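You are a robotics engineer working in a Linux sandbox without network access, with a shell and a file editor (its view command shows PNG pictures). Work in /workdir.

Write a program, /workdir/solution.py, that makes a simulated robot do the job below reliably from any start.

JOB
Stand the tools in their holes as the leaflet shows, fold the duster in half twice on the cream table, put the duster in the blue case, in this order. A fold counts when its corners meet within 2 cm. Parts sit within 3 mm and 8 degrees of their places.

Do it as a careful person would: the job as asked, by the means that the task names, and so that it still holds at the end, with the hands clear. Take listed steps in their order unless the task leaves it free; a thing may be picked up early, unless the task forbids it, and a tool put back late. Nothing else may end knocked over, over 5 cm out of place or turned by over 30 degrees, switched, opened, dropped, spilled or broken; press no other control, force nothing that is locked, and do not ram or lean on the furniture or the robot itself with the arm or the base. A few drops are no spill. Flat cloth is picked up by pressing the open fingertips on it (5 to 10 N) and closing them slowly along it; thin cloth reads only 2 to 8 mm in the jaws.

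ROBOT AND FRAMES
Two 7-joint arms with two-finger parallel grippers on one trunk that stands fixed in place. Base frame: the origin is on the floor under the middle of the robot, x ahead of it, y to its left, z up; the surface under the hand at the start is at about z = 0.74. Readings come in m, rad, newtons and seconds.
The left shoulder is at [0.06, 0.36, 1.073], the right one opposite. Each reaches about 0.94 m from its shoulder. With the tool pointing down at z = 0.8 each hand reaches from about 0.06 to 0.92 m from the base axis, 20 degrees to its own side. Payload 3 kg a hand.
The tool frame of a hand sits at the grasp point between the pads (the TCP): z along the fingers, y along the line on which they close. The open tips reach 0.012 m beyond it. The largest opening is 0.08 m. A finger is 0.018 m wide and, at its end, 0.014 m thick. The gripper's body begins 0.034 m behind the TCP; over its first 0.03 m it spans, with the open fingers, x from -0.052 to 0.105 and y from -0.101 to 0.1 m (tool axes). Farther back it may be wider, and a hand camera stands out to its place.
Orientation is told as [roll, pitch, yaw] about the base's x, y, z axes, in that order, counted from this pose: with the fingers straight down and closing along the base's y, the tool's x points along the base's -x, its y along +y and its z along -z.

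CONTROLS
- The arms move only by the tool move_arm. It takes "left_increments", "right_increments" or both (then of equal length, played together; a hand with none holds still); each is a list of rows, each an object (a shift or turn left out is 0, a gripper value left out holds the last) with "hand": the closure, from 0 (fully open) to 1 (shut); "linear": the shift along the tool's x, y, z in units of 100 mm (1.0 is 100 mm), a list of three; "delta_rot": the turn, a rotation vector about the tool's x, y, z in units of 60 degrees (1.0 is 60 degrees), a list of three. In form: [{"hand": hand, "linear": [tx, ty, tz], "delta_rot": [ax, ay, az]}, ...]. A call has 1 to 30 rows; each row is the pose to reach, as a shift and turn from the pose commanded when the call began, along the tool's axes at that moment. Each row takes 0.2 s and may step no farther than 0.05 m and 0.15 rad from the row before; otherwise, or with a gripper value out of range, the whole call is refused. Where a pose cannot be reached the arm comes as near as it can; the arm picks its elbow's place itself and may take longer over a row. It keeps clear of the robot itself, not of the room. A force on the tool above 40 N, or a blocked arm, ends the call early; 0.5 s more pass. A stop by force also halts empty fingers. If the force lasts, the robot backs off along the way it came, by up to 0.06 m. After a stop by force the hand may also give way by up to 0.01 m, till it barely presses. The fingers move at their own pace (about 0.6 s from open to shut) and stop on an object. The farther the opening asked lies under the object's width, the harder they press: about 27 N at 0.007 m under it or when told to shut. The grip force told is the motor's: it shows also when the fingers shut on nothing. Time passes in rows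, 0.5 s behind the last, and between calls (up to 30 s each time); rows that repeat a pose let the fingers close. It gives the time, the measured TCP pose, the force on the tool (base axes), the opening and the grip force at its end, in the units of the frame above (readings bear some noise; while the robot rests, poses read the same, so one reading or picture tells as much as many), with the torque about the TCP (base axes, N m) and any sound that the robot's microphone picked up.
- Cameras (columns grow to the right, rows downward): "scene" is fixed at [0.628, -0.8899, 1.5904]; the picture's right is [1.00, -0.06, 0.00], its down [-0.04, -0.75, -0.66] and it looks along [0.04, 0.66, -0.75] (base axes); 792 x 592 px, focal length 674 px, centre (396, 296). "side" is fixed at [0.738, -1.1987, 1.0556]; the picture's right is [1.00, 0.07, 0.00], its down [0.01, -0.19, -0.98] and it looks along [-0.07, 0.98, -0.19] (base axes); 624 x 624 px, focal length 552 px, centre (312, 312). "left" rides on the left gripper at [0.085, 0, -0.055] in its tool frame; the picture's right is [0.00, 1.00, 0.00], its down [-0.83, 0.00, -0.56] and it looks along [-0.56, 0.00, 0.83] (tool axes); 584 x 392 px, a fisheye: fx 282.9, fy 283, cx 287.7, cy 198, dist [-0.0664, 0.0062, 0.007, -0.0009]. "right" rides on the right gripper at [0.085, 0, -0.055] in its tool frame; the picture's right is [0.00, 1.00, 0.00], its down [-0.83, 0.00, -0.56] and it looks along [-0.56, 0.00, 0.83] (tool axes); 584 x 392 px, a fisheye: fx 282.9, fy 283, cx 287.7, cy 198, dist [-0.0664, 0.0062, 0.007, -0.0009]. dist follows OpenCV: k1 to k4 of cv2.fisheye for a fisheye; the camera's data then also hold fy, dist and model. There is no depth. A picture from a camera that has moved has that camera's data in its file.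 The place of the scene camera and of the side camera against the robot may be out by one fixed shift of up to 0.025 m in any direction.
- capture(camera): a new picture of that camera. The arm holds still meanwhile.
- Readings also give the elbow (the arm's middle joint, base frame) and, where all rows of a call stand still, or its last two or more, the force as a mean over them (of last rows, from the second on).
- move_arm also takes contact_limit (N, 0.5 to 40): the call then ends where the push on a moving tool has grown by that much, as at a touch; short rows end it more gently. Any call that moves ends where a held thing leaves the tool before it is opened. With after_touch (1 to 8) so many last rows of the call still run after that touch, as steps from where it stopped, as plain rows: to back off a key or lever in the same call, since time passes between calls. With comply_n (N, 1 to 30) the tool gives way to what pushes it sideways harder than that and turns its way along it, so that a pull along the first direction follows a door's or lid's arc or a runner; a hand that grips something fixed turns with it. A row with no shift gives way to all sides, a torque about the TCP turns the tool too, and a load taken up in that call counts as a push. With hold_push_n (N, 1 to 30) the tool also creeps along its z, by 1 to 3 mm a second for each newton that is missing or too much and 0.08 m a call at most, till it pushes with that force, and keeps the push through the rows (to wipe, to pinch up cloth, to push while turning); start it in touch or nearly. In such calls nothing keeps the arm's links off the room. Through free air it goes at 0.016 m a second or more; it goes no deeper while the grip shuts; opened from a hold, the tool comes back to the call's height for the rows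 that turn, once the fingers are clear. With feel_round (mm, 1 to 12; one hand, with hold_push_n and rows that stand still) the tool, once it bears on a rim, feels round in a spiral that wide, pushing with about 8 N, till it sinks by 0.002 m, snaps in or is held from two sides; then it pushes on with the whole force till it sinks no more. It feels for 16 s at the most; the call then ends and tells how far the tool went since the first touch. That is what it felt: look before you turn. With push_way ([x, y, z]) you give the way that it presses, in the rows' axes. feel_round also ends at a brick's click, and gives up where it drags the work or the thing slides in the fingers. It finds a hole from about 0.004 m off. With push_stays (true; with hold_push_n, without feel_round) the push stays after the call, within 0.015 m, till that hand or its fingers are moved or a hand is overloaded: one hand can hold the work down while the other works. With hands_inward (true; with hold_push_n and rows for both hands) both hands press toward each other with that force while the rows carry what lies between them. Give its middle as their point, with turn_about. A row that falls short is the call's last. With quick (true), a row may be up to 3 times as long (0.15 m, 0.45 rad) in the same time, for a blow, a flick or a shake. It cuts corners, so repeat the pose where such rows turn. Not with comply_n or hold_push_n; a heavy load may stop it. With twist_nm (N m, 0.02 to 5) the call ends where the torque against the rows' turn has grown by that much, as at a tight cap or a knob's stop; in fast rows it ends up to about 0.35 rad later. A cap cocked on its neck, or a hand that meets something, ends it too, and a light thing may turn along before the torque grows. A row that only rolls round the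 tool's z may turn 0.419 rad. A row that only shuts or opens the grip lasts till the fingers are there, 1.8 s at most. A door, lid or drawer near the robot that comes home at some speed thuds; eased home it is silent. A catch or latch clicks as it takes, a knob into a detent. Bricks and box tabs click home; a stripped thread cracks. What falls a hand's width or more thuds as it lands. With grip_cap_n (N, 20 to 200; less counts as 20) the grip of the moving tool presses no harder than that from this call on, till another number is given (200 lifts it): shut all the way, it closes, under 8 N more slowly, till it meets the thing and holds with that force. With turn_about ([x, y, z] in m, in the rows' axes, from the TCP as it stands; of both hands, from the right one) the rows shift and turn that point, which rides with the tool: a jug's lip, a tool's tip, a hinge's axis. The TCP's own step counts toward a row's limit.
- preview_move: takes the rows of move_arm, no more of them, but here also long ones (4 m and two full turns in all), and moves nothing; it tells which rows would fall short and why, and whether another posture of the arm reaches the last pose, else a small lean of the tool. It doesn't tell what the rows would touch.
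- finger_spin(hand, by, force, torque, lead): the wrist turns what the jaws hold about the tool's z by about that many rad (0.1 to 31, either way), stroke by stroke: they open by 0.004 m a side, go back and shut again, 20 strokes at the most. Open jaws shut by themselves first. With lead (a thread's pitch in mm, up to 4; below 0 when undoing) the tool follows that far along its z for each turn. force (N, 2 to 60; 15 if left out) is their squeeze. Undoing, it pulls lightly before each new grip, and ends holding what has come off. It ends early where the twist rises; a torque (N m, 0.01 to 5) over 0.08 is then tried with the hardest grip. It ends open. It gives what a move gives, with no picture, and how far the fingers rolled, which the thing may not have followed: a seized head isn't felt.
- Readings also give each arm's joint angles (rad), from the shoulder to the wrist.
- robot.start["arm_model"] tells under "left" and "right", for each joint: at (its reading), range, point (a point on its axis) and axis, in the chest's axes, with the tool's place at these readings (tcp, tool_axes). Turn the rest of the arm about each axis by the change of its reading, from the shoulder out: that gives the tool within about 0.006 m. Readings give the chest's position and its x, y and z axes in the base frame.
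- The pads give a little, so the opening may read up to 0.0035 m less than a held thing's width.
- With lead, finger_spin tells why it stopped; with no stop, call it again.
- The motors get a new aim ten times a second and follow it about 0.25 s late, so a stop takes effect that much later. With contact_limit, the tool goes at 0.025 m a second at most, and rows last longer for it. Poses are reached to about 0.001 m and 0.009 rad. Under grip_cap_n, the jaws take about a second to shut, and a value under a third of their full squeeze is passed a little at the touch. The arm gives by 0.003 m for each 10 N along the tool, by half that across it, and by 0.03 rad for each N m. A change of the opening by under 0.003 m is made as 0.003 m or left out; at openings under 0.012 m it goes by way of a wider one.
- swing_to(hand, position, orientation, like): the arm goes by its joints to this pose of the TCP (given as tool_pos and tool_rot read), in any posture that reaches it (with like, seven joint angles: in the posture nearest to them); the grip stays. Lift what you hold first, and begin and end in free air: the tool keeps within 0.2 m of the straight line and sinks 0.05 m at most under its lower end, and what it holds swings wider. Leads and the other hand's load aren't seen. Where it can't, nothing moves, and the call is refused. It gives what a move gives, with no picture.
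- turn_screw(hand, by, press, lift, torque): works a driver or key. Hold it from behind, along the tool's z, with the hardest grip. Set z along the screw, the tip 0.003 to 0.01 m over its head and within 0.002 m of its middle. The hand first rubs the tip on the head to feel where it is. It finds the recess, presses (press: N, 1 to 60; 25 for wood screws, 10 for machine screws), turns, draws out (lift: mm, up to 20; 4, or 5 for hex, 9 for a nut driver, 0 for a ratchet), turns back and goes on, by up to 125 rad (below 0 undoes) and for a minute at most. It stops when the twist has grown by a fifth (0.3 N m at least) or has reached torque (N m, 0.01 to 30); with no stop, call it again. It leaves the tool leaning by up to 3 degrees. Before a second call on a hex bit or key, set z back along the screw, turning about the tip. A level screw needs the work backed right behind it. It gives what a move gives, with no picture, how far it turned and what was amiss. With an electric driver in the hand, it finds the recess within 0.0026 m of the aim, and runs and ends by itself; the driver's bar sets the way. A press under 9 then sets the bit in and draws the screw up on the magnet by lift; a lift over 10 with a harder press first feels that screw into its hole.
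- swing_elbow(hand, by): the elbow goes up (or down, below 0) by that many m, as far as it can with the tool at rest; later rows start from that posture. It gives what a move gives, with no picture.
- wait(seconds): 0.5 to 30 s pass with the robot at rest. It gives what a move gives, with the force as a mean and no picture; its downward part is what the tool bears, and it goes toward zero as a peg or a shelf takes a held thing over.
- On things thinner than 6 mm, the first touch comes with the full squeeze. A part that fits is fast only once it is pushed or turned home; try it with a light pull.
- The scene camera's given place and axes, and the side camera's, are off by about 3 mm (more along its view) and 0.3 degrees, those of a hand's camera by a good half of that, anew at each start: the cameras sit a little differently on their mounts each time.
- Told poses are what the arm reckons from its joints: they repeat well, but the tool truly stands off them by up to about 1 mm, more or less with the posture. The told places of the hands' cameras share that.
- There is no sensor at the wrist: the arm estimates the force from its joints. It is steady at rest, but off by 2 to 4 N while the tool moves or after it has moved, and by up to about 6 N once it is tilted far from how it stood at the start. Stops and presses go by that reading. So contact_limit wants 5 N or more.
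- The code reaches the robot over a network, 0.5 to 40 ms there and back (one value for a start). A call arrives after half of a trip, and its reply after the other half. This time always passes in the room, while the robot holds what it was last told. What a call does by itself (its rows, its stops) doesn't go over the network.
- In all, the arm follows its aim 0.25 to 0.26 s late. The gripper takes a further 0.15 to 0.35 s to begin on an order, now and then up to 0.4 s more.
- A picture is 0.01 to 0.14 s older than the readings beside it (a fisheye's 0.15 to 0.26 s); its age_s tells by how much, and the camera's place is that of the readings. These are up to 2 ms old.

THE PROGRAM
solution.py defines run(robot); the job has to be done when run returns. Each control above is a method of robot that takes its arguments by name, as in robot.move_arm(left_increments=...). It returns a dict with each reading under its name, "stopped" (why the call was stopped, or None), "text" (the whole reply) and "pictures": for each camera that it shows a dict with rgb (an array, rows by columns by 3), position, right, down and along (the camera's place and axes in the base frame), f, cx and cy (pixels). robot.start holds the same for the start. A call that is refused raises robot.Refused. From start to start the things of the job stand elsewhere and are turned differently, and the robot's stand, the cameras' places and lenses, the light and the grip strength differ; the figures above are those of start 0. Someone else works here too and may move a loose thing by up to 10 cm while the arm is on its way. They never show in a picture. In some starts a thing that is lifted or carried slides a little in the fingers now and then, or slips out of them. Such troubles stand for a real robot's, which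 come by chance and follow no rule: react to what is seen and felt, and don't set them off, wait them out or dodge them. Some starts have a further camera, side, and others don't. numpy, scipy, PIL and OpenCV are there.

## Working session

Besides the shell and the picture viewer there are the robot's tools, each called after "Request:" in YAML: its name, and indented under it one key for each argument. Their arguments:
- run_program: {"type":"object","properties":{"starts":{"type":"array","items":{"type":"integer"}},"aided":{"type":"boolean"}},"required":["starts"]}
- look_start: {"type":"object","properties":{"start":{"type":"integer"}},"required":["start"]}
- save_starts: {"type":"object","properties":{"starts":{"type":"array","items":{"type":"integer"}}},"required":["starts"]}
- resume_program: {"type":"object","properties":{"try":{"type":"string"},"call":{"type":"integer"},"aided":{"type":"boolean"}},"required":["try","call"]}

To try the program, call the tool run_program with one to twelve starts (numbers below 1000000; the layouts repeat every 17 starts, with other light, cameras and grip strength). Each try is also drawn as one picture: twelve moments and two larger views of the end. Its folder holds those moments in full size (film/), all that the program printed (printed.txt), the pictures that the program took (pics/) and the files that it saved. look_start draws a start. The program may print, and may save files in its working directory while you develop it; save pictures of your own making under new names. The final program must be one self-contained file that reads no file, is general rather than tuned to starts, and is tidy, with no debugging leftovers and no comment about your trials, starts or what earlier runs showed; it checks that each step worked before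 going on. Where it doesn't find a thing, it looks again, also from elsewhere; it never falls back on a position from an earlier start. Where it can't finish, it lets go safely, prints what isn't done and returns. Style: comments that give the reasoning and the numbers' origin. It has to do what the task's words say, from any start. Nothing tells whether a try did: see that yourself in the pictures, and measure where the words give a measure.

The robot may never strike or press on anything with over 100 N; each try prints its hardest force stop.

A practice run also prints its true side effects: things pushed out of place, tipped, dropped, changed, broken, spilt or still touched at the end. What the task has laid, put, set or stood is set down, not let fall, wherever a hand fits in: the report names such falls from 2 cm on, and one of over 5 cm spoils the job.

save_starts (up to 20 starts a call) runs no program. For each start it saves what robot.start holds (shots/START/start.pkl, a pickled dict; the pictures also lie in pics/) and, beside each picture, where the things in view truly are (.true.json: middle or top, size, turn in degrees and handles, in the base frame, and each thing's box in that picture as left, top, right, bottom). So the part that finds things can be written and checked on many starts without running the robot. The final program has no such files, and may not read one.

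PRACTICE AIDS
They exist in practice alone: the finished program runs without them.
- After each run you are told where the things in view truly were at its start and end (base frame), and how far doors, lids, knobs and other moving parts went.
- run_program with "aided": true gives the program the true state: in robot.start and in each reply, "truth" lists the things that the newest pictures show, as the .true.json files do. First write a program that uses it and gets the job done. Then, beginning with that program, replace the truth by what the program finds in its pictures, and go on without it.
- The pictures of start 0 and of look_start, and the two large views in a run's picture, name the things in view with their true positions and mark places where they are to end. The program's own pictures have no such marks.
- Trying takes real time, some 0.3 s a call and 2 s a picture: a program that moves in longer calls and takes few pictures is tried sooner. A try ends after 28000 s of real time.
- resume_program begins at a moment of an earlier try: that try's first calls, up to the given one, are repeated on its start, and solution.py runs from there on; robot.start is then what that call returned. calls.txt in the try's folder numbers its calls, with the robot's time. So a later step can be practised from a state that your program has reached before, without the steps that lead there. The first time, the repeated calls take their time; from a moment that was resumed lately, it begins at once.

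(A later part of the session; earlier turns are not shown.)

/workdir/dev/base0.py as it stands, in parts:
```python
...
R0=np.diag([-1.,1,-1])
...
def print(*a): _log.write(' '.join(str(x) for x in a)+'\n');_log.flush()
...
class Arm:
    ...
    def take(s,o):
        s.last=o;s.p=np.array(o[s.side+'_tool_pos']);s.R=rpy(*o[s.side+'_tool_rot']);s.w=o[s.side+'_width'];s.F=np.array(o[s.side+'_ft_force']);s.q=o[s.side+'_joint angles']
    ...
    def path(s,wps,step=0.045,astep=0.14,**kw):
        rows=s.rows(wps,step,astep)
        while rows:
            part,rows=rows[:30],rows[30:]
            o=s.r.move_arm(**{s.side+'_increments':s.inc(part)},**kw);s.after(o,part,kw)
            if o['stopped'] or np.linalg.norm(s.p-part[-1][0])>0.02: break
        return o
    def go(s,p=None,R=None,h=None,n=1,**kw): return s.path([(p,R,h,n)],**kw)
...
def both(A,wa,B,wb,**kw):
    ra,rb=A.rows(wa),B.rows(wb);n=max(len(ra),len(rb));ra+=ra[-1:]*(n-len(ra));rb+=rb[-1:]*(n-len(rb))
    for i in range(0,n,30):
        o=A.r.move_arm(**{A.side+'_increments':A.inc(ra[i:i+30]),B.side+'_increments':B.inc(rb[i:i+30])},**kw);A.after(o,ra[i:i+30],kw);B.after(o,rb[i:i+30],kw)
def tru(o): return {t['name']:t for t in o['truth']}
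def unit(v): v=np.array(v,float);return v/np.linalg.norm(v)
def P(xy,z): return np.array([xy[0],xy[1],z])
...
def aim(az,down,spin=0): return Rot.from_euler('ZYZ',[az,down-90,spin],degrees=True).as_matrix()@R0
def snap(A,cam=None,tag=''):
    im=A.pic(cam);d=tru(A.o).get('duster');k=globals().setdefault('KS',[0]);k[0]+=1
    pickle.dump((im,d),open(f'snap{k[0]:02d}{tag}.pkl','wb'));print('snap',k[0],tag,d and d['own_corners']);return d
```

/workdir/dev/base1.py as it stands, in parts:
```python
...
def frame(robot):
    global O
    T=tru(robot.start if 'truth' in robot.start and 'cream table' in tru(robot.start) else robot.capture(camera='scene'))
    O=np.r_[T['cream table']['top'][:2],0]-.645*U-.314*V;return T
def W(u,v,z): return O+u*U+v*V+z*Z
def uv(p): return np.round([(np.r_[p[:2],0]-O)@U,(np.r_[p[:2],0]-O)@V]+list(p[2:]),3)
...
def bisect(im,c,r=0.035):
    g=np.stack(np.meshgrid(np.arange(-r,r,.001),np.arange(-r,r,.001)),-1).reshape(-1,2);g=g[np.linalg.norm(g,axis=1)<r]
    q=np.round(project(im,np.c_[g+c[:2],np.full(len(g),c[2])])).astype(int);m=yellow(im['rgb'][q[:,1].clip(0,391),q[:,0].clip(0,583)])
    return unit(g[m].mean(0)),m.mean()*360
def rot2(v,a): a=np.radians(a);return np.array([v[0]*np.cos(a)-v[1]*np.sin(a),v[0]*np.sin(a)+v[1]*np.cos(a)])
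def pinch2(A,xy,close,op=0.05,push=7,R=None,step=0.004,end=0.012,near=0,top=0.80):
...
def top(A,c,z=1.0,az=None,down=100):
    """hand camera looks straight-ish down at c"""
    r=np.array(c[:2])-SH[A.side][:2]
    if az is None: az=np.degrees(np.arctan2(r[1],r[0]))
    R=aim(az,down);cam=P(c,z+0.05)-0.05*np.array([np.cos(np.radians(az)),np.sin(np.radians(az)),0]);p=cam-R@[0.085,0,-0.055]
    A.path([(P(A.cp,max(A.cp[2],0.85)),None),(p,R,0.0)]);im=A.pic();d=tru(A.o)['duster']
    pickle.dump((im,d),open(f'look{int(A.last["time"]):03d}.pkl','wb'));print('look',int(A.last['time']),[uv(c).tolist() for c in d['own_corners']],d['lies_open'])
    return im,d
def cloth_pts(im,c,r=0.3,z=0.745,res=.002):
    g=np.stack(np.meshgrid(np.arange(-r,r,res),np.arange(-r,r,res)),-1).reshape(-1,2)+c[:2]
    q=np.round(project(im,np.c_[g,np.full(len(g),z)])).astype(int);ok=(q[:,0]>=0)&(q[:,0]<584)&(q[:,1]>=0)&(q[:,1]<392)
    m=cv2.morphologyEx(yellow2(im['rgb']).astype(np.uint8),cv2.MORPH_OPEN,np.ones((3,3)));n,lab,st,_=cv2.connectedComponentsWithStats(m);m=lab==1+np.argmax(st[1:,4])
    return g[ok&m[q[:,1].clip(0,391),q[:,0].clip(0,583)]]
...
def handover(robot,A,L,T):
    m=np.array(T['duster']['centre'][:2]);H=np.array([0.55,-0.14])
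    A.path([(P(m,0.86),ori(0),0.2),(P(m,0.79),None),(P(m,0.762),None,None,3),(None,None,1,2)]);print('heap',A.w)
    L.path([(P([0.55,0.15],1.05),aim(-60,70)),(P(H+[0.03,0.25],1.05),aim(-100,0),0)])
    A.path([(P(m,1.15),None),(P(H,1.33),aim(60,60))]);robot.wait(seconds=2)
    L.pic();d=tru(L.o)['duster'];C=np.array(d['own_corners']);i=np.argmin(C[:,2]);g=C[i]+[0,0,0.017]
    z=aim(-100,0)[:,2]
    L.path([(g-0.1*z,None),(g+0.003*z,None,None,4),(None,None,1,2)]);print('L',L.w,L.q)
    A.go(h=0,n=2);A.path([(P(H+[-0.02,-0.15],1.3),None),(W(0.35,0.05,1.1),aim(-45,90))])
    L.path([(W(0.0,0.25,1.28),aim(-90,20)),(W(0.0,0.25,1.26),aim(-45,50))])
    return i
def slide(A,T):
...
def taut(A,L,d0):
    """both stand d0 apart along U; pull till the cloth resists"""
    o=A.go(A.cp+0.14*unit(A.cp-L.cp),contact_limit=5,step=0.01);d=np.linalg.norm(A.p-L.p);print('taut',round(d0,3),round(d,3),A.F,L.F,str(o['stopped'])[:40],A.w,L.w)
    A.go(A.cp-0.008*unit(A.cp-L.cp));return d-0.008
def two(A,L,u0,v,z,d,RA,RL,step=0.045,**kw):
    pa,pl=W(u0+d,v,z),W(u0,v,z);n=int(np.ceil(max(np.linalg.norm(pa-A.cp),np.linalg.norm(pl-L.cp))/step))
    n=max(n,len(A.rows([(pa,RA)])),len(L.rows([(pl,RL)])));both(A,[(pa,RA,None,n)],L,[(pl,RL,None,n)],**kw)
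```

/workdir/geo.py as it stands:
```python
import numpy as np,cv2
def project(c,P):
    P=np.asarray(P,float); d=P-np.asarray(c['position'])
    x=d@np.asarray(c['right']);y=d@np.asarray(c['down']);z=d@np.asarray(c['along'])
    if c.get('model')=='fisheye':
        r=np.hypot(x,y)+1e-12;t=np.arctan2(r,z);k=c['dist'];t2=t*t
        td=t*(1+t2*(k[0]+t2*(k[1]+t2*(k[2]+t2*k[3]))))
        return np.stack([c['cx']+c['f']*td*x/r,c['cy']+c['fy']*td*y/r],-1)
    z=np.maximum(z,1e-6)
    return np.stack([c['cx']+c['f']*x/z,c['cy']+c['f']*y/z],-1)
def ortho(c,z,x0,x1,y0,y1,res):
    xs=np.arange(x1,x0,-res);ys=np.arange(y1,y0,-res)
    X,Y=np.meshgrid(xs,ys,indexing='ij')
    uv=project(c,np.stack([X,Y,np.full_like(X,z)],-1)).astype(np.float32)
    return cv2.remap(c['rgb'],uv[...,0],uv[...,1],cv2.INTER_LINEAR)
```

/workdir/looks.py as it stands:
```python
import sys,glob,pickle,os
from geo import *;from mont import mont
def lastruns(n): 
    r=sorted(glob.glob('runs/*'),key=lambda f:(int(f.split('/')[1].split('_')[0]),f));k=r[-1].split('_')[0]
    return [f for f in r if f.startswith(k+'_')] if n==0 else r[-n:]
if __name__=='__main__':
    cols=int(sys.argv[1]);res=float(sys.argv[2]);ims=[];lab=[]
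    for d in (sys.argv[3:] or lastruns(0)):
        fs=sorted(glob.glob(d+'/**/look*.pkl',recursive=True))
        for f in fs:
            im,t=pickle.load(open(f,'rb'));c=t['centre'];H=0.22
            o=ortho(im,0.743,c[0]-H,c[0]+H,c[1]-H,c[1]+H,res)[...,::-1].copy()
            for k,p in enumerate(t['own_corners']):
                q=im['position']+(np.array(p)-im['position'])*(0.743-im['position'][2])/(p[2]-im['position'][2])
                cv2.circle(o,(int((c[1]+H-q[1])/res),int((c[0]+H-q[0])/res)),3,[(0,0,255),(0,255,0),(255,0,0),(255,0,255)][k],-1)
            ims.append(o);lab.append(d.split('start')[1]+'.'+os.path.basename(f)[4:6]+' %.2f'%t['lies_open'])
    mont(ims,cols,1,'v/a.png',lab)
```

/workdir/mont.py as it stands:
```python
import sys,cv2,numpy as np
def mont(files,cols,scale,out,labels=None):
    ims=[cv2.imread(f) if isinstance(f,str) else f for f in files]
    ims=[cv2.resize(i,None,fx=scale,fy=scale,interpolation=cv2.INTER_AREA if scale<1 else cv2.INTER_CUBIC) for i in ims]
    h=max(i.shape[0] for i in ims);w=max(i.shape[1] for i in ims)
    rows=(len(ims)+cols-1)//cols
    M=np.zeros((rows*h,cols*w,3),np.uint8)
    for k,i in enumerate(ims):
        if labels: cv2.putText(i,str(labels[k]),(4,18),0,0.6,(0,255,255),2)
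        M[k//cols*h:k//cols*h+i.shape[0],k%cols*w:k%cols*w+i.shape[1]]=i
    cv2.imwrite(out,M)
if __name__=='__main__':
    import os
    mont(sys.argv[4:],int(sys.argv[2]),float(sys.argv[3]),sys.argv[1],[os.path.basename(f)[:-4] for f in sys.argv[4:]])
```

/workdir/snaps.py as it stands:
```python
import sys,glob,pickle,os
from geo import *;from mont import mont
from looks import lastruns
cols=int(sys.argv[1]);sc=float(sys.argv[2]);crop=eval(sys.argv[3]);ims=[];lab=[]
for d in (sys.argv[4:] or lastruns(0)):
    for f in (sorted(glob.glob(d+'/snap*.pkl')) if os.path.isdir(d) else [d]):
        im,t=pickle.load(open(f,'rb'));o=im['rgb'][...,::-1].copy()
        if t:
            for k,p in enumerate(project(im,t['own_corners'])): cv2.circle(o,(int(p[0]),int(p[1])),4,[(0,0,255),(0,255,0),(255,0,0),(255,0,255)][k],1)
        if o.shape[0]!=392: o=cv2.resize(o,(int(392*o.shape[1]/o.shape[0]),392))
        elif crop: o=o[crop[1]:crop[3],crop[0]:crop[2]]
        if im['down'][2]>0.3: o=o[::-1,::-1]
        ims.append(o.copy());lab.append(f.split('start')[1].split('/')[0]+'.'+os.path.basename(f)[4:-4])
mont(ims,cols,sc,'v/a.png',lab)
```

```bash
cd /workdir; cat runs/012*/log.txt | cut -c1-220; python3 looks.py 8 0.002
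```

```text
heap 0.0067
[12.6] left n=18 p=[0.5701 0.114  1.0538] err=[-9.9  4.   3.8] aerr=20.69 w=0.0799 F=[-1.6  0.5  1.3] stop=stopped in row 17 (left hand): the arm was blocked; the commanded pose is now the measured
L 0.0019 [0.476, 0.052, 0.161, 2.046, 1.564, 0.89, -1.913]
wall 0.0038
slid [-2.7 -0.8 -0.6]
look 54 [[-0.118, 0.142, 0.821], [0.078, 0.16, 0.745], [0.284, 0.088, 0.745], [0.096, 0.112, 0.741]] 0.34
P [0.083 0.098] (np.float64(0.7567), 0.0597, 0.0024)
taut 0.18 0.227 [-2.6  2.1 -0.8] [-0.2 -0.3 -1.2] stopped in row 6 (right hand): the force 0.0024 0.0019
snap 1  [[0.511, -0.047, 1.15], [0.65, -0.193, 0.973], [0.644, -0.26, 0.983], [0.658, -0.186, 0.971]]
look 85 [[0.003, -0.008, 0.776], [0.207, 0.141, 0.744], [0.251, 0.066, 0.749], [0.212, 0.147, 0.753]] 0.34
heap 0.0036
[9.2] left n=18 p=[0.5687 0.1142 1.0523] err=[-11.3   4.2   2.3] aerr=20.65 w=0.08 F=[-0.7  3.2 -1. ] stop=stopped in row 17 (left hand): the arm was blocked; the commanded pose is now the measured
L 0.002 [0.031, 0.133, 0.691, 1.974, 1.52, 0.791, -1.892]
wall 0.004
slid [-3.4 -0.9  0.3]
look 50 [[-0.117, 0.141, 0.819], [0.146, 0.122, 0.75], [0.259, 0.201, 0.741], [0.033, 0.149, 0.741]] 0.47
P [0.125 0.098] (np.float64(0.7564), 0.0596, 0.004)
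taut 0.217 0.264 [-0.9 -1.6  0.8] [ 1.4  2.6 -1.3] stopped in row 6 (right hand): the force 0.0028 0.002
snap 1  [[0.474, -0.011, 1.15], [0.677, -0.195, 1.108], [0.689, -0.252, 0.964], [0.499, -0.038, 0.915]]
look 83 [[0.004, -0.008, 0.775], [0.278, 0.022, 0.749], [0.315, 0.136, 0.742], [0.055, 0.217, 0.742]] 0.59
heap 0.0059
[11.7] left n=18 p=[0.5635 0.1298 1.0511] err=[-16.5  19.8   1.1] aerr=43.71 w=0.08 F=[1.  1.4 2.2] stop=stopped in row 14 (left hand): the arm was blocked; the commanded pose is now the measured
L 0.0012 [0.923, 0.155, -0.068, 1.834, 0.972, 0.559, -1.148]
wall 0.004
slid [-1.7  4.2  4.4]
look 54 [[-0.096, 0.126, 0.785], [0.092, 0.236, 0.744], [0.258, 0.15, 0.741], [0.137, 0.098, 0.741]] 0.39
P [0.086 0.1  ] (np.float64(0.7553), 0.0601, 0.0028)
taut 0.181 0.248 [-1.4  2.6  0.4] [ 0.6  0.8 -0.3] stopped in row 8 (right hand): the force 0.0025 0.0015
snap 1  [[0.412, -0.041, 1.116], [0.555, -0.138, 1.031], [0.56, -0.251, 0.987], [0.497, -0.114, 0.902]]
look 88 [[0.018, -0.013, 0.749], [0.205, 0.098, 0.742], [0.293, 0.079, 0.741], [0.148, 0.219, 0.742]] 0.54
heap 0.0074
L 0.002 [0.379, 0.232, 0.145, 1.934, 1.744, 1.267, -2.197]
wall 0.0039
slid [-2.2  1.3  0. ]
look 55 [[-0.117, 0.139, 0.819], [0.101, 0.199, 0.741], [0.282, 0.134, 0.741], [0.156, 0.114, 0.744]] 0.39
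P [0.086 0.098] (np.float64(0.7562), 0.0601, 0.0027)
taut 0.181 0.228 [-1.5  1.3  0.8] [-1.4 -0.6 -0.6] stopped in row 6 (right hand): the force 0.0024 0.002
snap 1  [[0.475, 0.128, 1.148], [0.637, -0.013, 1.0], [0.629, -0.057, 0.966], [0.575, -0.011, 0.928]]
look 89 [[0.005, -0.011, 0.774], [0.225, 0.122, 0.75], [0.262, 0.124, 0.743], [0.16, 0.163, 0.752]] 0.41
```

View /workdir/v/a.png

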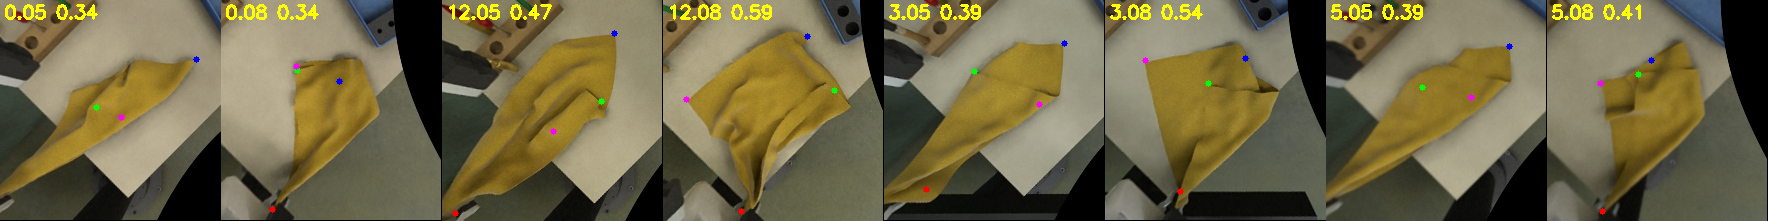

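```bash
cd /workdir
python3 - <<'E'
s=open('dev/base1.py').read()
s=s.replace("L.path([(P([0.55,0.15],1.05),aim(-60,70)),(P(H+[0.03,0.25],1.05),aim(-100,0),0)])","swing(L,P(H+[0.03,0.25],1.05),aim(-100,0),[0.4,0.2,0.15,1.95,1.6,1.0,-2.0])")
s+='''
def swing(A,p,R,like=None):
    e=Rot.from_matrix(R@R0).as_euler('xyz');kw={} if like is None else {'like':list(like)}
    o=A.r.swing_to(hand=A.side,position=[float(x) for x in p],orientation=[float(x) for x in e],**kw);A.take(o);A.cp,A.cR=A.p.copy(),A.R.copy();print('swing',A.side,A.p,A.q,o['time'],o['stopped'])
def close_look(A,c,az,h=0.16):
    R=aim(az,110);p=P(c,0.745+h)-R@[0.085,0,-0.055];A.path([(P(A.cp,max(A.cp[2],0.83)),None),(p,R,0)]);return snap(A)
'''
open('dev/base1.py','w').write(s)
E
cat > dev/e3.py <<'E'
def run(robot):
    T=frame(robot)
    A=Arm(robot,'right');L=Arm(robot,'left')
    i=handover(robot,A,L,T);RA=aim(-45,90);RL=aim(-45,80)
    slide(A,T)
    for att in range(3):
        A.go(W(0.4,-0.05,1.0),aim(0,90))
        L.path([(W(0.1,0.18,1.2),aim(-45,60)),(W(0.27,0.14,1.17),aim(-45,42))]);robot.wait(seconds=1)
        L.path([(W(0.27,0.14,1.11),None),(W(-0.1,0.2,0.82),aim(-45,80))],step=0.025)
        im,d=top(A,W(0.2,0.1,0),1.0,az=45)
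        a=L.p[:2];g=cloth_pts(im,W(0.1,0.14,0));r=np.linalg.norm(g-a,axis=1);tip=g[np.argmax(r)];ax=unit(tip-a);g=g[(r>0.25)]
        off=(g-a)@rot2(ax,90);p=g[np.argmax(abs(off))];n=rot2(unit(p-a),90)*-np.sign(off[np.argmax(abs(off))])
        print('P',uv(p),'off',off.min(),off.max(),'s',np.linalg.norm(p-tip),pinch2(A,p+0.0*n,n,0.06,near=-45))
        for k in range(2):
            d0=np.linalg.norm(A.p-L.p)-0.03
            two(A,L,0.02,0.12,1.13,d0,RA,RL);d=taut(A,L,d0)
            two(A,L,0.01,0.0,1.02,d,RA,RL);two(A,L,0.01,0.265,0.775,d,RA,RL,step=0.025)
            A.path([(None,None,0.3,2),(P(A.cp,0.86),None)])
            im,t=top(A,W(0.2,0.1,0),1.05,az=45);C=np.array(t['own_corners'])
            i=np.argmin(np.linalg.norm(C-L.p,axis=1));s=[(i+1)%4,(i+3)%4];j=min(s,key=lambda j:C[j]@V)
            if np.linalg.norm(C[s[0]]-C[s[1]])<0.05 or t['lies_open']>0.85 or k==1: break
            b,ang=bisect(im,C[j]);print('D',uv(C[j]),ang,pinch2(A,C[j][:2]+0.012*b,rot2(b,90),0.06,near=0))
        if t['lies_open']>0.8: break
    else: return
    L.path([(None,None,0.3,2),(P(L.cp,0.9),None)]);im,t=top(A,W(0.2,0.1,0),1.05,az=45);C=np.array(t['own_corners'])
    f=sorted(range(4),key=lambda j:C[j]@V);jl,jr=sorted(f[:2],key=lambda j:C[j]@U);kl,kr=sorted(f[2:],key=lambda j:C[j]@U)
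    print('MARK',A.last['time'])
    A.go(W(0.3,0.0,0.9),RA)
    for H,j,sg in((L,jl,1),(A,jr,-1)):
        print('pinch',pinch2(H,(C[j]+sg*0.012*U-0.003*V)[:2],V[:2],0.06,R=aim(-45,90)))
    d=np.linalg.norm(A.p-L.p);u0=uv(L.p)[0];RL=RA
    two(A,L,u0,0.12,0.95,d,RA,RL);two(A,L,0.02,0.15,1.06,d,RA,RL);t=snap(L);C=np.array(t['own_corners']);print('grip',np.round(L.R.T@(C[jl]-L.p),3),np.round(A.R.T@(C[jr]-A.p),3),[uv(c).tolist() for c in C])
    two(A,L,0.02,0.19,1.01,d,RA,RL,step=0.02);two(A,L,0.02,0.02,0.875,d,RA,RL,step=0.02);t=snap(L);snap(A);C=np.array(t['own_corners']);print([uv(c).tolist() for c in C])
    v=(uv(C[kl])[1]+uv(C[kr])[1])/2;u0=(uv(C[kl])[0]+uv(C[kr])[0]-d)/2
    two(A,L,u0,v-0.06,0.82,d,RA,RL,step=0.02);two(A,L,u0,v-0.025,0.765,d,RA,RL,step=0.01);snap(L);snap(A)
    both(A,[(None,None,0.3,3),(P(A.cp,0.86),None,None,4)],L,[(None,None,0.3,3),(P(L.cp,0.86),None,None,4)]);snap(L);snap(A)
    L.go(W(-0.1,0.3,1.0));im,t=top(A,W(0.17,0.1,0),1.0,az=45);C=np.array(t['own_corners']);print('FOLD',np.round(C[jl]-C[kl],3),np.round(C[jr]-C[kr],3))
E
cat dev/base0.py dev/base1.py dev/e3.py > solution.py
```

```text
(no output)
```

Request:
run_program:
  starts: [0,3,5,12]
  aided: true

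```text
start 0: the program ran to its end; ended at 152 s after 68 calls; force stops 2, the hardest at 40 N; side effects: none; picture: runs/013_start0/film.png
truly, at the start (base frame, m): blue case middle [0.539, -0.242, 0.753], turned 122.0 degrees; oiler middle [0.638, 0.034, 0.778], turned -115.0 degrees; drill chuck middle [0.712, -0.083, 0.766], turned 164.0 degrees; brass arbor middle [0.765, -0.104, 0.767], turned 131.0 degrees; chip brush middle [0.583, -0.033, 0.787], turned -45.0 degrees; marking crayon middle [0.677, -0.127, 0.781], turned -45.0 degrees; tommy bar middle [0.631, -0.081, 0.778], turned -45.0 degrees; duster middle [0.742, -0.396, 0.761], its own corners [[0.752, -0.294, 0.741], [0.797, -0.377, 0.741], [0.753, -0.467, 0.789], [0.679, -0.347, 0.75]], 22% lying open; cream table top [0.993, -0.47, 0.74], turned -45.0 degrees; blue case inside top [0.558, -0.23, 0.744], turned 122.0 degrees; tool block middle [0.641, -0.091, 0.749], turned -45.0 degrees
truly, at the end (base frame, m): blue case middle [0.755, -0.459, 0.753], turned 122.0 degrees; oiler middle [0.638, 0.034, 0.778], turned -115.0 degrees; drill chuck middle [0.712, -0.083, 0.766], turned 164.0 degrees; brass arbor middle [0.765, -0.104, 0.767], turned 131.0 degrees; chip brush middle [0.583, -0.033, 0.787], turned -45.0 degrees; marking crayon middle [0.677, -0.127, 0.781], turned -45.0 degrees; tommy bar middle [0.631, -0.081, 0.778], turned -45.0 degrees; duster middle [0.508, -0.263, 0.746], its own corners [[0.436, -0.132, 0.741], [0.434, -0.132, 0.76], [0.638, -0.335, 0.767], [0.648, -0.324, 0.746]], 38% lying open; cream table top [0.993, -0.47, 0.74], turned -45.0 degrees; blue case inside top [0.775, -0.447, 0.744], turned 122.0 degrees; tool block middle [0.641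, -0.091, 0.749], turned -45.0 degrees
solution.py:178: UserWarning: Gimbal lock detected. Setting third angle to zero since it is not possible to uniquely determine all angles.
  i=handover(robot,A,L,T);RA=aim(-45,90);RL=aim(-45,80)

start 3: the program crashed; ended at 55 s after 18 calls; force stops 1, the hardest at 40 N; side effects: none; picture: runs/013_start3/film.png
truly, at the start (base frame, m): blue case middle [0.455, -0.21, 0.753], turned 31.0 degrees; oiler middle [0.58, -0.033, 0.778], turned -86.0 degrees; drill chuck middle [0.467, 0.01, 0.766], turned -67.0 degrees; brass arbor middle [0.588, 0.136, 0.767], turned -123.0 degrees; chip brush middle [0.497, -0.022, 0.787], turned -45.0 degrees; marking crayon middle [0.591, -0.117, 0.781], turned -45.0 degrees; tommy bar middle [0.546, -0.071, 0.778], turned -45.0 degrees; duster middle [0.61, -0.317, 0.759], its own corners [[0.64, -0.204, 0.744], [0.671, -0.294, 0.741], [0.599, -0.395, 0.741], [0.489, -0.349, 0.741]], 29% lying open; cream table top [0.887, -0.435, 0.74], turned -45.0 degrees; blue case inside top [0.467, -0.23, 0.744], turned 31.0 degrees; tool block middle [0.555, -0.081, 0.749], turned -45.0 degrees
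truly, at the end (base frame, m): blue case middle [0.671, -0.426, 0.753], turned 32.0 degrees; oiler middle [0.58, -0.033, 0.778], turned -86.0 degrees; drill chuck middle [0.467, 0.01, 0.766], turned -67.0 degrees; brass arbor middle [0.588, 0.136, 0.767], turned -123.0 degrees; chip brush middle [0.497, -0.022, 0.787], turned -45.0 degrees; marking crayon middle [0.591, -0.117, 0.781], turned -45.0 degrees; tommy bar middle [0.546, -0.071, 0.778], turned -45.0 degrees; duster middle [0.764, -0.357, 0.759], its own corners [[0.767, -0.531, 0.747], [0.755, -0.352, 0.741], [0.722, -0.204, 0.741], [0.71, -0.305, 0.741]], 30% lying open; cream table top [0.887, -0.435, 0.74], turned -45.0 degrees; blue case inside top [0.684, -0.446, 0.744], turned 32.0 degrees; tool block middle [0.555, -0.081, 0.749], turned -45.0 degrees
solution.py:178: UserWarning: Gimbal lock detected. Setting third angle to zero since it is not possible to uniquely determine all angles.
  i=handover(robot,A,L,T);RA=aim(-45,90);RL=aim(-45,80)
Traceback (most recent call last):
  File "solution.py", line 185, in run
    a=L.p[:2];g=cloth_pts(im,W(0.1,0.14,0));r=np.linalg.norm(g-a,axis=1);tip=g[np.argmax(r)];ax=unit(tip-a);g=g[(r>0.25)]
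                                                                               ~~~~~~~~~^^^
ValueError: attempt to get argmax of an empty sequence

start 5: the program ran to its end; ended at 251 s after 97 calls; force stops 4, the hardest at 40 N; side effects: wiper is still touched; picture: runs/013_start5/film.png
truly, at the start (base frame, m): blue case middle [0.493, -0.043, 0.753], turned -39.0 degrees; oiler middle [0.631, 0.256, 0.778], turned -125.0 degrees; drill chuck middle [0.619, 0.073, 0.772], turned -45.0 degrees; brass arbor middle [0.7, 0.069, 0.767], turned -169.0 degrees; chip brush middle [0.547, 0.144, 0.787], turned -45.0 degrees; marking crayon middle [0.641, 0.05, 0.781], turned -45.0 degrees; tommy bar middle [0.596, 0.095, 0.778], turned -45.0 degrees; duster middle [0.705, -0.142, 0.759], its own corners [[0.704, -0.045, 0.741], [0.761, -0.122, 0.741], [0.708, -0.202, 0.741], [0.665, -0.069, 0.754]], 22% lying open; cream table top [0.958, -0.293, 0.74], turned -45.0 degrees; blue case inside top [0.479, -0.061, 0.744], turned -39.0 degrees; tool block middle [0.605, 0.086, 0.749], turned -45.0 degrees
truly, at the end (base frame, m): blue case middle [0.722, -0.267, 0.753], turned -37.0 degrees; oiler middle [0.631, 0.256, 0.778], turned -125.0 degrees; drill chuck middle [0.619, 0.073, 0.772], turned -45.0 degrees; brass arbor middle [0.7, 0.069, 0.767], turned -169.0 degrees; chip brush middle [0.547, 0.144, 0.787], turned -45.0 degrees; marking crayon middle [0.641, 0.05, 0.781], turned -45.0 degrees; tommy bar middle [0.596, 0.096, 0.778], turned -45.0 degrees; duster middle [0.361, 0.017, 0.746], its own corners [[0.466, 0.129, 0.777], [0.286, 0.024, 0.707], [0.344, 0.021, 0.693], [0.294, -0.043, 0.763]], 26% lying open; cream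 table top [0.958, -0.293, 0.74], turned -45.0 degrees; blue case inside top [0.708, -0.285, 0.744], turned -37.0 degrees; tool block middle [0.605, 0.086, 0.749], turned -45.0 degrees
solution.py:178: UserWarning: Gimbal lock detected. Setting third angle to zero since it is not possible to uniquely determine all angles.
  i=handover(robot,A,L,T);RA=aim(-45,90);RL=aim(-45,80)

start 12: the program ran to its end; ended at 252 s after 96 calls; force stops 0; side effects: wiper is still touched; picture: runs/013_start12/film.png
truly, at the start (base frame, m): blue case middle [0.524, -0.264, 0.753], turned 28.0 degrees; oiler middle [0.615, 0.007, 0.778], turned 110.0 degrees; drill chuck middle [0.655, 0.162, 0.766], turned -138.0 degrees; brass arbor middle [0.537, -0.043, 0.767], turned 15.0 degrees; chip brush middle [0.547, 0.003, 0.787], turned -45.0 degrees; marking crayon middle [0.641, -0.091, 0.781], turned -45.0 degrees; tommy bar middle [0.596, -0.046, 0.778], turned -45.0 degrees; duster middle [0.703, -0.373, 0.757], its own corners [[0.716, -0.259, 0.741], [0.762, -0.343, 0.741], [0.719, -0.459, 0.744], [0.599, -0.395, 0.777]], 27% lying open; cream table top [0.958, -0.435, 0.74], turned -45.0 degrees; blue case inside top [0.534, -0.284, 0.744], turned 28.0 degrees; tool block middle [0.605, -0.055, 0.749], turned -45.0 degrees
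truly, at the end (base frame, m): blue case middle [0.72, -0.46, 0.753], turned 27.0 degrees; oiler middle [0.615, 0.007, 0.778], turned 110.0 degrees; drill chuck middle [0.655, 0.162, 0.766], turned -138.0 degrees; brass arbor middle [0.537, -0.043, 0.767], turned 15.0 degrees; chip brush middle [0.547, 0.003, 0.787], turned -45.0 degrees; marking crayon middle [0.641, -0.091, 0.781], turned -45.0 degrees; tommy bar middle [0.597, -0.04, 0.778], turned -45.0 degrees; duster middle [0.389, -0.158, 0.757], its own corners [[0.474, -0.021, 0.75], [0.345, -0.144, 0.747], [0.361, -0.166, 0.741], [0.34, -0.227, 0.766]], 28% lying open; cream table top [0.958, -0.435, 0.74], turned -45.0 degrees; blue case inside top [0.731, -0.481, 0.744], turned 27.0 degrees; tool block middle [0.605, -0.055, 0.749], turned -45.0 degrees
solution.py:178: UserWarning: Gimbal lock detected. Setting third angle to zero since it is not possible to uniquely determine all angles.
  i=handover(robot,A,L,T);RA=aim(-45,90);RL=aim(-45,80)
```

```bash
cd /workdir; cat runs/013*/log.txt | grep -v -e snap -e wall -e slid -e look| cut -c1-200; python3 looks.py 9 0.0022
```

```text
heap 0.0067
swing left [0.5657 0.0623 0.9997] [0.084, 0.41, 0.188, 1.852, 0.916, 1.433, -1.346] 12.1 stopped (left hand): the arm was blocked; the commanded pose is now the measured one
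L 0.0019 [0.29, 0.325, 0.356, 1.627, 0.988, 1.321, -0.908]
P [0.164 0.223] off -0.04130397810953068 0.06867673813938431 s 0.14934523762075588 (np.float64(0.7562), 0.0597, 0.0051)
taut 0.243 0.309 [-2.   1.5 -0.1] [ 0.  -1.2  1. ] stopped in row 8 (right hand): the force 0.0024 0.0019
[85.7] right n=17 p=[ 0.4817 -0.3081  0.7524] err=[-0.3  0.3 -0.1] aerr=0.11 w=0.0518 F=[ 1.4 -0.6  0.6] stop=stopped in row 4 (right hand): the force on the tool passed its limit at 40 N (the reading
[87.1] right n=3 p=[ 0.482  -0.308   0.7524] err=[0.3 0.1 0. ] aerr=0.11 w=0.0022 F=[ 0.1 -1.7  1.7] stop=stopped in row 1 (right hand): the force on the tool passed its limit at 40 N (the reading
D [0.163 0.056 0.741] 102.95081967213116 (np.float64(0.7525), 0.0599, 0.0022)
taut 0.225 0.243 [-1.1  1.6  0.3] [ 0.1 -0.5 -0.6] stopped in row 3 (right hand): the force 0.0022 0.0019
MARK 106.4
pinch (np.float64(0.7539), 0.0602, 0.0038)
pinch (np.float64(0.754), 0.0602, 0.003)
grip [ 0.008 -0.     0.003] [-0.01   0.     0.013] [[0.012, 0.103, 0.769], [0.013, 0.15, 1.056], [0.299, 0.149, 1.043], [0.302, 0.132, 0.78]]
[[0.012, 0.158, 0.747], [0.012, 0.019, 0.871], [0.298, 0.019, 0.858], [0.299, 0.17, 0.75]]
FOLD [-0.002  0.     0.019] [-0.01  -0.011  0.021]
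heap 0.0036
swing left [0.5401 0.0794 1.0811] [-0.182, 0.204, 0.361, 2.103, 1.29, 1.513, -1.974] 9.6 stopped (left hand): the arm was blocked; the commanded pose is now the measured one
L 0.002 [0.117, 0.319, 0.55, 1.824, 1.436, 1.121, -1.747]
[55.6] right n=13 p=[ 0.5829 -0.0968  0.7727] err=[3.3 1.9 8.7] aerr=2.18 w=0.06 F=[-0.7 -1.1 19.8] stop=None
P [0.14  0.284] off -0.06923827196720528 0.09056102796478656 s 0.157835357255591 (np.float64(0.772), 0.0596, 0.0)
taut 0.233 0.372 [-1.2 -2.1 -0.4] [-1.1  0.8  0.5] None 0.0 0.002
[82.4] right n=16 p=[ 0.4373 -0.2216  0.9579] err=[155.1 -60.7 193.9] aerr=64.66 w=0.06 F=[ 1.6 -2.   0.8] stop=None
D [-0.015  0.029  0.685] 270.0702576112412 (np.float64(0.958), 0.06, 0.06)
taut 0.243 0.383 [-0.6 -1.3  0.1] [ 1.3  3.1 -1.2] None 0.06 0.002
P [0.191 0.211] off -0.042261943325075 0.0736228670976393 s 0.11485643212288994 (np.float64(0.7545), 0.06, 0.0032)
taut 0.27 0.352 [-1.9  0.8  1.7] [ 1.2  1.2 -0.6] stopped in row 9 (right hand): the force 0.0028 0.002
D [0.176 0.074 0.741] 153.53629976580797 (np.float64(0.755), 0.06, 0.0096)
taut 0.211 0.217 [-1.8  0.9 -0.2] [ 0.6  1.4 -1.4] stopped in row 2 (right hand): the force 0.0036 0.002
P [0.149 0.178] off -0.03156850647477955 0.09005102895064603 s 0.1544020725249504 (np.float64(0.7556), 0.0596, 0.0032)
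taut 0.232 0.318 [-2.1  0.2  0.9] [ 0.6  1.6 -1.2] stopped in row 11 (right hand): the forc 0.0028 0.002
[228.2] right n=10 p=[ 0.4497 -0.2249  0.8971] err=[ 42.  -25.6 133.1] aerr=14.23 w=0.06 F=[ 3.  -2.3  1.7] stop=None
D [0.083 0.081 0.746] 109.3208430913349 (np.float64(0.8958), 0.06, 0.0)
taut 0.2 0.34 [-0.4 -1.9  0.5] [ 1.4  1.9 -1.3] None 0.0 0.002
heap 0.0059
swing left [0.4862 0.065  1.0184] [0.129, 0.18, 0.15, 2.15, 1.035, 1.424, -1.494] 12.0 stopped (left hand): the force on the tool passed its limit at 40 N (the readings are from after the stop); the c
L 0.0 [0.396, 0.389, 0.337, 1.531, 1.044, 1.25, -0.925]
heap 0.0074
swing left [0.5804 0.11   1.0498] [-0.154, 0.342, 0.244, 2.077, 1.449, 1.578, -2.407] 9.9 None
L 0.002 [0.108, 0.264, 0.452, 1.925, 1.698, 1.203, -2.21]
P [0.154 0.216] off -0.05945374667135842 0.06260541520117903 s 0.14142135623730964 (np.float64(0.7555), 0.0601, 0.0029)
taut 0.234 0.301 [-3.6  1.6 -1.1] [-1.6 -0.2 -0.8] stopped in row 9 (right hand): the force 0.0028 0.002
[95.4] right n=17 p=[ 0.3792 -0.121   0.7526] err=[ 0.  -0.6 -0.2] aerr=0.56 w=0.0295 F=[-0.5  1.2  0.2] stop=stopped in row 9 (right hand): the force on the tool passed its limit at 40 N (the reading
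D [0.106 0.017 0.741] 81.12412177985948 (np.float64(0.7528), 0.0601, 0.0027)
taut 0.231 0.246 [-5.   2.6 -0.7] [ 0.1 -0.7 -1.4] stopped in row 3 (right hand): the force 0.0022 0.002
P [0.172 0.226] off -0.0299914974162372 0.0910867903870068 s 0.14007141035914514 (np.float64(0.7562), 0.0601, 0.002)
taut 0.253 0.324 [-3.5  2.2  0. ] [-0.2 -1.2 -0.5] stopped in row 9 (right hand): the force 0.002 0.002
[158.6] right n=10 p=[ 0.4776 -0.1053  0.9688] err=[ 96.7 -20.  204.8] aerr=27.42 w=0.0601 F=[-0.1  1.  -0.7] stop=None
D [0.083 0.043 0.745] 95.08196721311475 (np.float64(0.9689), 0.0601, 0.0601)
taut 0.267 0.403 [-0.2  0.6  0. ] [-0.5 -0.5 -0.1] None 0.0601 0.002
[175.9] right n=15 p=[ 0.7521 -0.1585  0.7783] err=[-1.4 -0.7  3.3] aerr=0.74 w=0.0601 F=[-2.8  0.3  1.4] stop=stopped in row 15 (right hand): the force on the tool passed its limit at 40 N (the readi
[175.9] left n=15 p=[0.4753 0.118  0.7769] err=[ 1.  -3.4  1.9] aerr=0.19 w=0.002 F=[-0.3 -0.7  1.3] stop=stopped in row 15 (right hand): the force on the tool passed its limit at 40 N (the readin
P [0.157 0.239] off -0.03564401174572963 0.09932884030268914 s 0.15388307249337088 (np.float64(0.7625), 0.0601, 0.0)
taut 0.237 0.375 [-1.5  0.5  1. ] [-0.8 -1.7 -0.3] None 0.0 0.002
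[220.4] right n=15 p=[ 0.7266 -0.1442  0.7789] err=[-7.1 -6.2  3.9] aerr=1.80 w=0.0 F=[-2.5  0.6 -0.3] stop=stopped in row 15 (right hand): the force on the tool passed its limit at 40 N (the readin
[220.4] left n=15 p=[0.4698 0.1177 0.7794] err=[-4.5 -3.7  4.4] aerr=0.32 w=0.002 F=[-1.3 -1.2 -0.4] stop=stopped in row 15 (right hand): the force on the tool passed its limit at 40 N (the readin
[226.9] right n=11 p=[ 0.4706 -0.1022  0.9817] err=[143.  -38.4 217.7] aerr=9.94 w=0.0595 F=[-2.9 -0.1  0.1] stop=None
D [0.035 0.018 0.771] 173.95784543325527 (np.float64(0.9801), 0.0595, 0.0595)
taut 0.267 0.405 [-1.  -1.2 -0.9] [-1.9 -0.9 -0.4] None 0.0595 0.002
```

View /workdir/v/a.png

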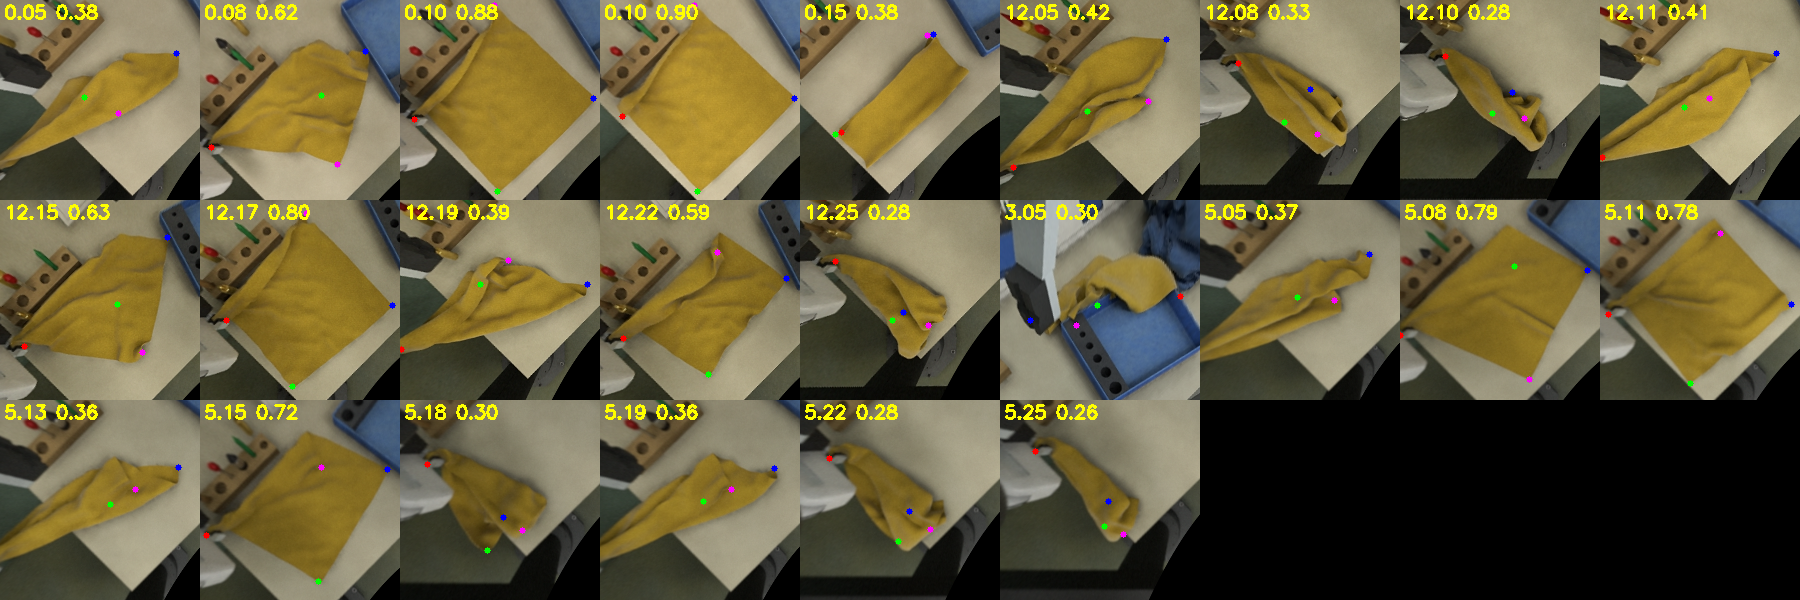

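```bash
cd /workdir; python3 snaps.py 4 0.8 None runs/013_start0; grep -n swing runs/013_start3/calls.txt | cut -c1-400; ls runs/013_start3/film; sed -n 1,8p runs/013_start3/calls.txt | cut -c1-200; python3 mont.py v/b.png 3 0.7 runs/013_start3/film/*0[123]*.png runs/013_start5/film/*01*.png
```

```text
2:2 12.0 s swing_to
00_0s.png
01_8s.png
02_16s.png
03_16s.png
04_23s.png
05_29s.png
06_37s.png
07_43s.png
08_48s.png
09_48s.png
10_55s.png
11_55s.png
1 8.5 s move_arm
2 12.0 s swing_to
3 16.1 s move_arm
4 18.6 s wait
5 18.6 s capture
6 22.8 s move_arm
7 24.5 s move_arm
8 28.6 s move_arm
```

View /workdir/v/a.png

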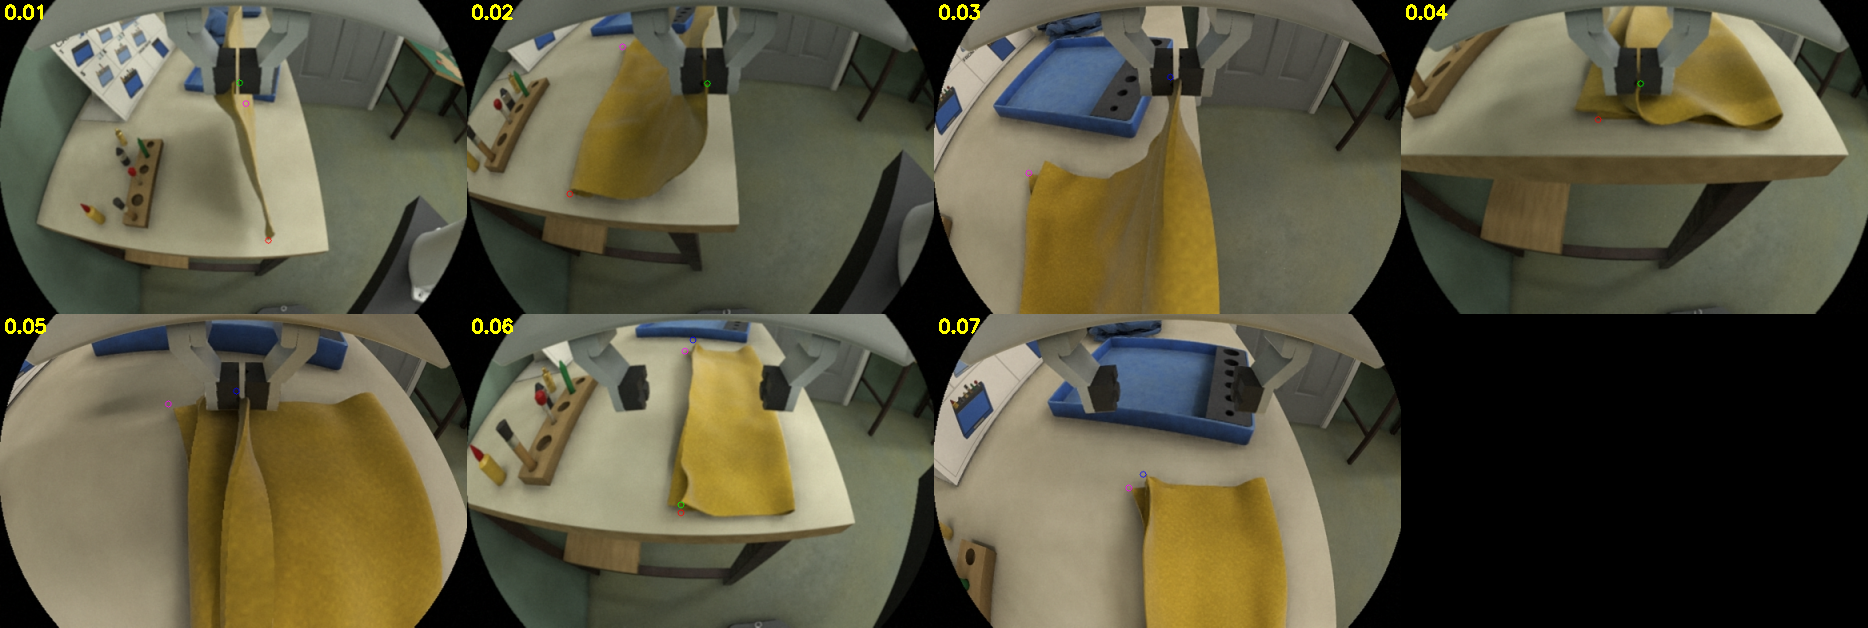

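```bash
cd /workdir
awk '$2>100 && $2<135' runs/013_start0/calls.txt | tr '\n' ';'
```

```text
40 102.7 s move_arm;41 102.7 s capture;42 104.7 s move_arm;43 106.4 s move_arm;44 106.4 s capture;45 109.3 s move_arm;46 111.8 s move_arm;47 113.2 s move_arm;48 121.9 s move_arm;49 123.8 s move_arm;50 125.1 s move_arm;51 134.1 s move_arm;
```

```bash
cd /workdir; python3 - <<'E'
s=open('dev/base1.py').read()
s=s.replace("""    T=tru(robot.start if 'truth' in robot.start and 'cream table' in tru(robot.start) else robot.capture(camera='scene'))""","""    T=tru(robot.capture(camera='scene'))""")
s+='''
def rolled(R,axis,deg): return Rot.from_rotvec(np.array(axis)*np.radians(deg)).as_matrix()@R
def cs(t): return [uv(c).tolist() for c in t['own_corners']]
'''
open('dev/base1.py','w').write(s)
E
cat > dev/e4.py <<'E'
ROLL=20
def run(robot):
    T=frame(robot)
    A=Arm(robot,'right');L=Arm(robot,'left');RA=RL=aim(-45,90)
    C=np.array(T['duster']['own_corners']);jl=np.argmin(np.linalg.norm(C-L.p,axis=1));jr=np.argmin(np.linalg.norm(C-A.p,axis=1));kl=[(jl+1)%4,(jl+3)%4];kl.remove(jr);kl=kl[0];kr=6-jl-jr-kl
    d=np.linalg.norm(A.p-L.p);u0=uv(L.p)[0]
    two(A,L,u0,0.12,0.95,d,RA,RL);two(A,L,0.02,0.15,1.06,d,RA,RL)
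    two(A,L,0.02,0.19,1.01,d,RA,RL,step=0.02);two(A,L,0.02,0.02,0.875,d,RA,RL,step=0.02);t=snap(L);C=np.array(t['own_corners']);print(cs(t))
    v=(uv(C[kl])[1]+uv(C[kr])[1])/2;u0=(uv(C[kl])[0]+uv(C[kr])[0]-d)/2
    Rr=rolled(RA,U,-ROLL)
    two(A,L,u0,v-0.07,0.80,d,Rr,Rr,step=0.02);two(A,L,u0,v-0.04,0.775,d,Rr,Rr,step=0.01);two(A,L,u0,v-0.012,0.768,d,Rr,Rr,step=0.007);snap(L);snap(A)
    both(A,[(None,None,0.6,3),(A.cp+0.02*V+0.02*Z,None,None,2),(P(A.cp+0.02*V,0.86),RA,None,3)],L,[(None,None,0.6,3),(L.cp+0.02*V+0.02*Z,None,None,2),(P(L.cp+0.02*V,0.86),RA,None,3)]);snap(L);t=snap(A)
    C=np.array(t['own_corners']);print('FOLD',np.round(C[jl]-C[kl],3),np.round(C[jr]-C[kr],3),cs(t))
    L.go(W(-0.2,0.3,1.0))
    # second fold
    e=(C[jr]+C[kr])/2-0.06*V;n=(C[jl]+C[kl])/2-0.06*V;R2=aim(45,90)
    print('pinch',pinch2(A,(e-0.003*U)[:2],None,0.06,R=R2))
    m=(e+n)/2;Rr=rolled(R2,V,-ROLL)
    A.path([(P(e-0.01*U,0.79),None),(P(e-0.06*U,0.845),None),(P(m,0.865),None)],step=0.015);t=snap(A);print(cs(t),A.w)
    A.path([(P(n+0.07*U,0.81),Rr),(P(n+0.04*U,0.785),None),(P(n+0.012*U,0.772),None)],step=0.012);t=snap(A);print(cs(t),A.w)
    A.path([(None,None,0.6,3),(A.cp-0.02*U+0.02*Z,None,None,2),(P(A.cp-0.02*U,0.86),R2,None,3)]);t=snap(A);print('FOLD2',cs(t))
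    im,t=top(A,W(0.1,0.1,0),0.95,az=45);snap(A)
    C=np.array(t['own_corners']);c=C.mean(0)
    print('pinch',pinch2(A,(c+0.06*U-0.003*V)[:2],None,0.06,R=RA))
    A.path([(A.cp-0.03*V+0.06*Z,None),(A.cp-0.06*V+0.16*Z,None)],step=0.02);t=snap(A);print(cs(t),A.w);snap(A,'side')
    A.path([(A.cp-0.01*V-0.04*Z,None),(P(A.cp+0.11*V,0.77),None)],step=0.015);A.path([(None,None,0.6,3),(P(A.cp,0.86),None,None,3)])
    im,t=top(A,W(0.1,0.1,0),0.95,az=45);snap(A)
E
cat dev/base0.py dev/base1.py dev/e4.py > solution.py
```

```text
(no output)
```

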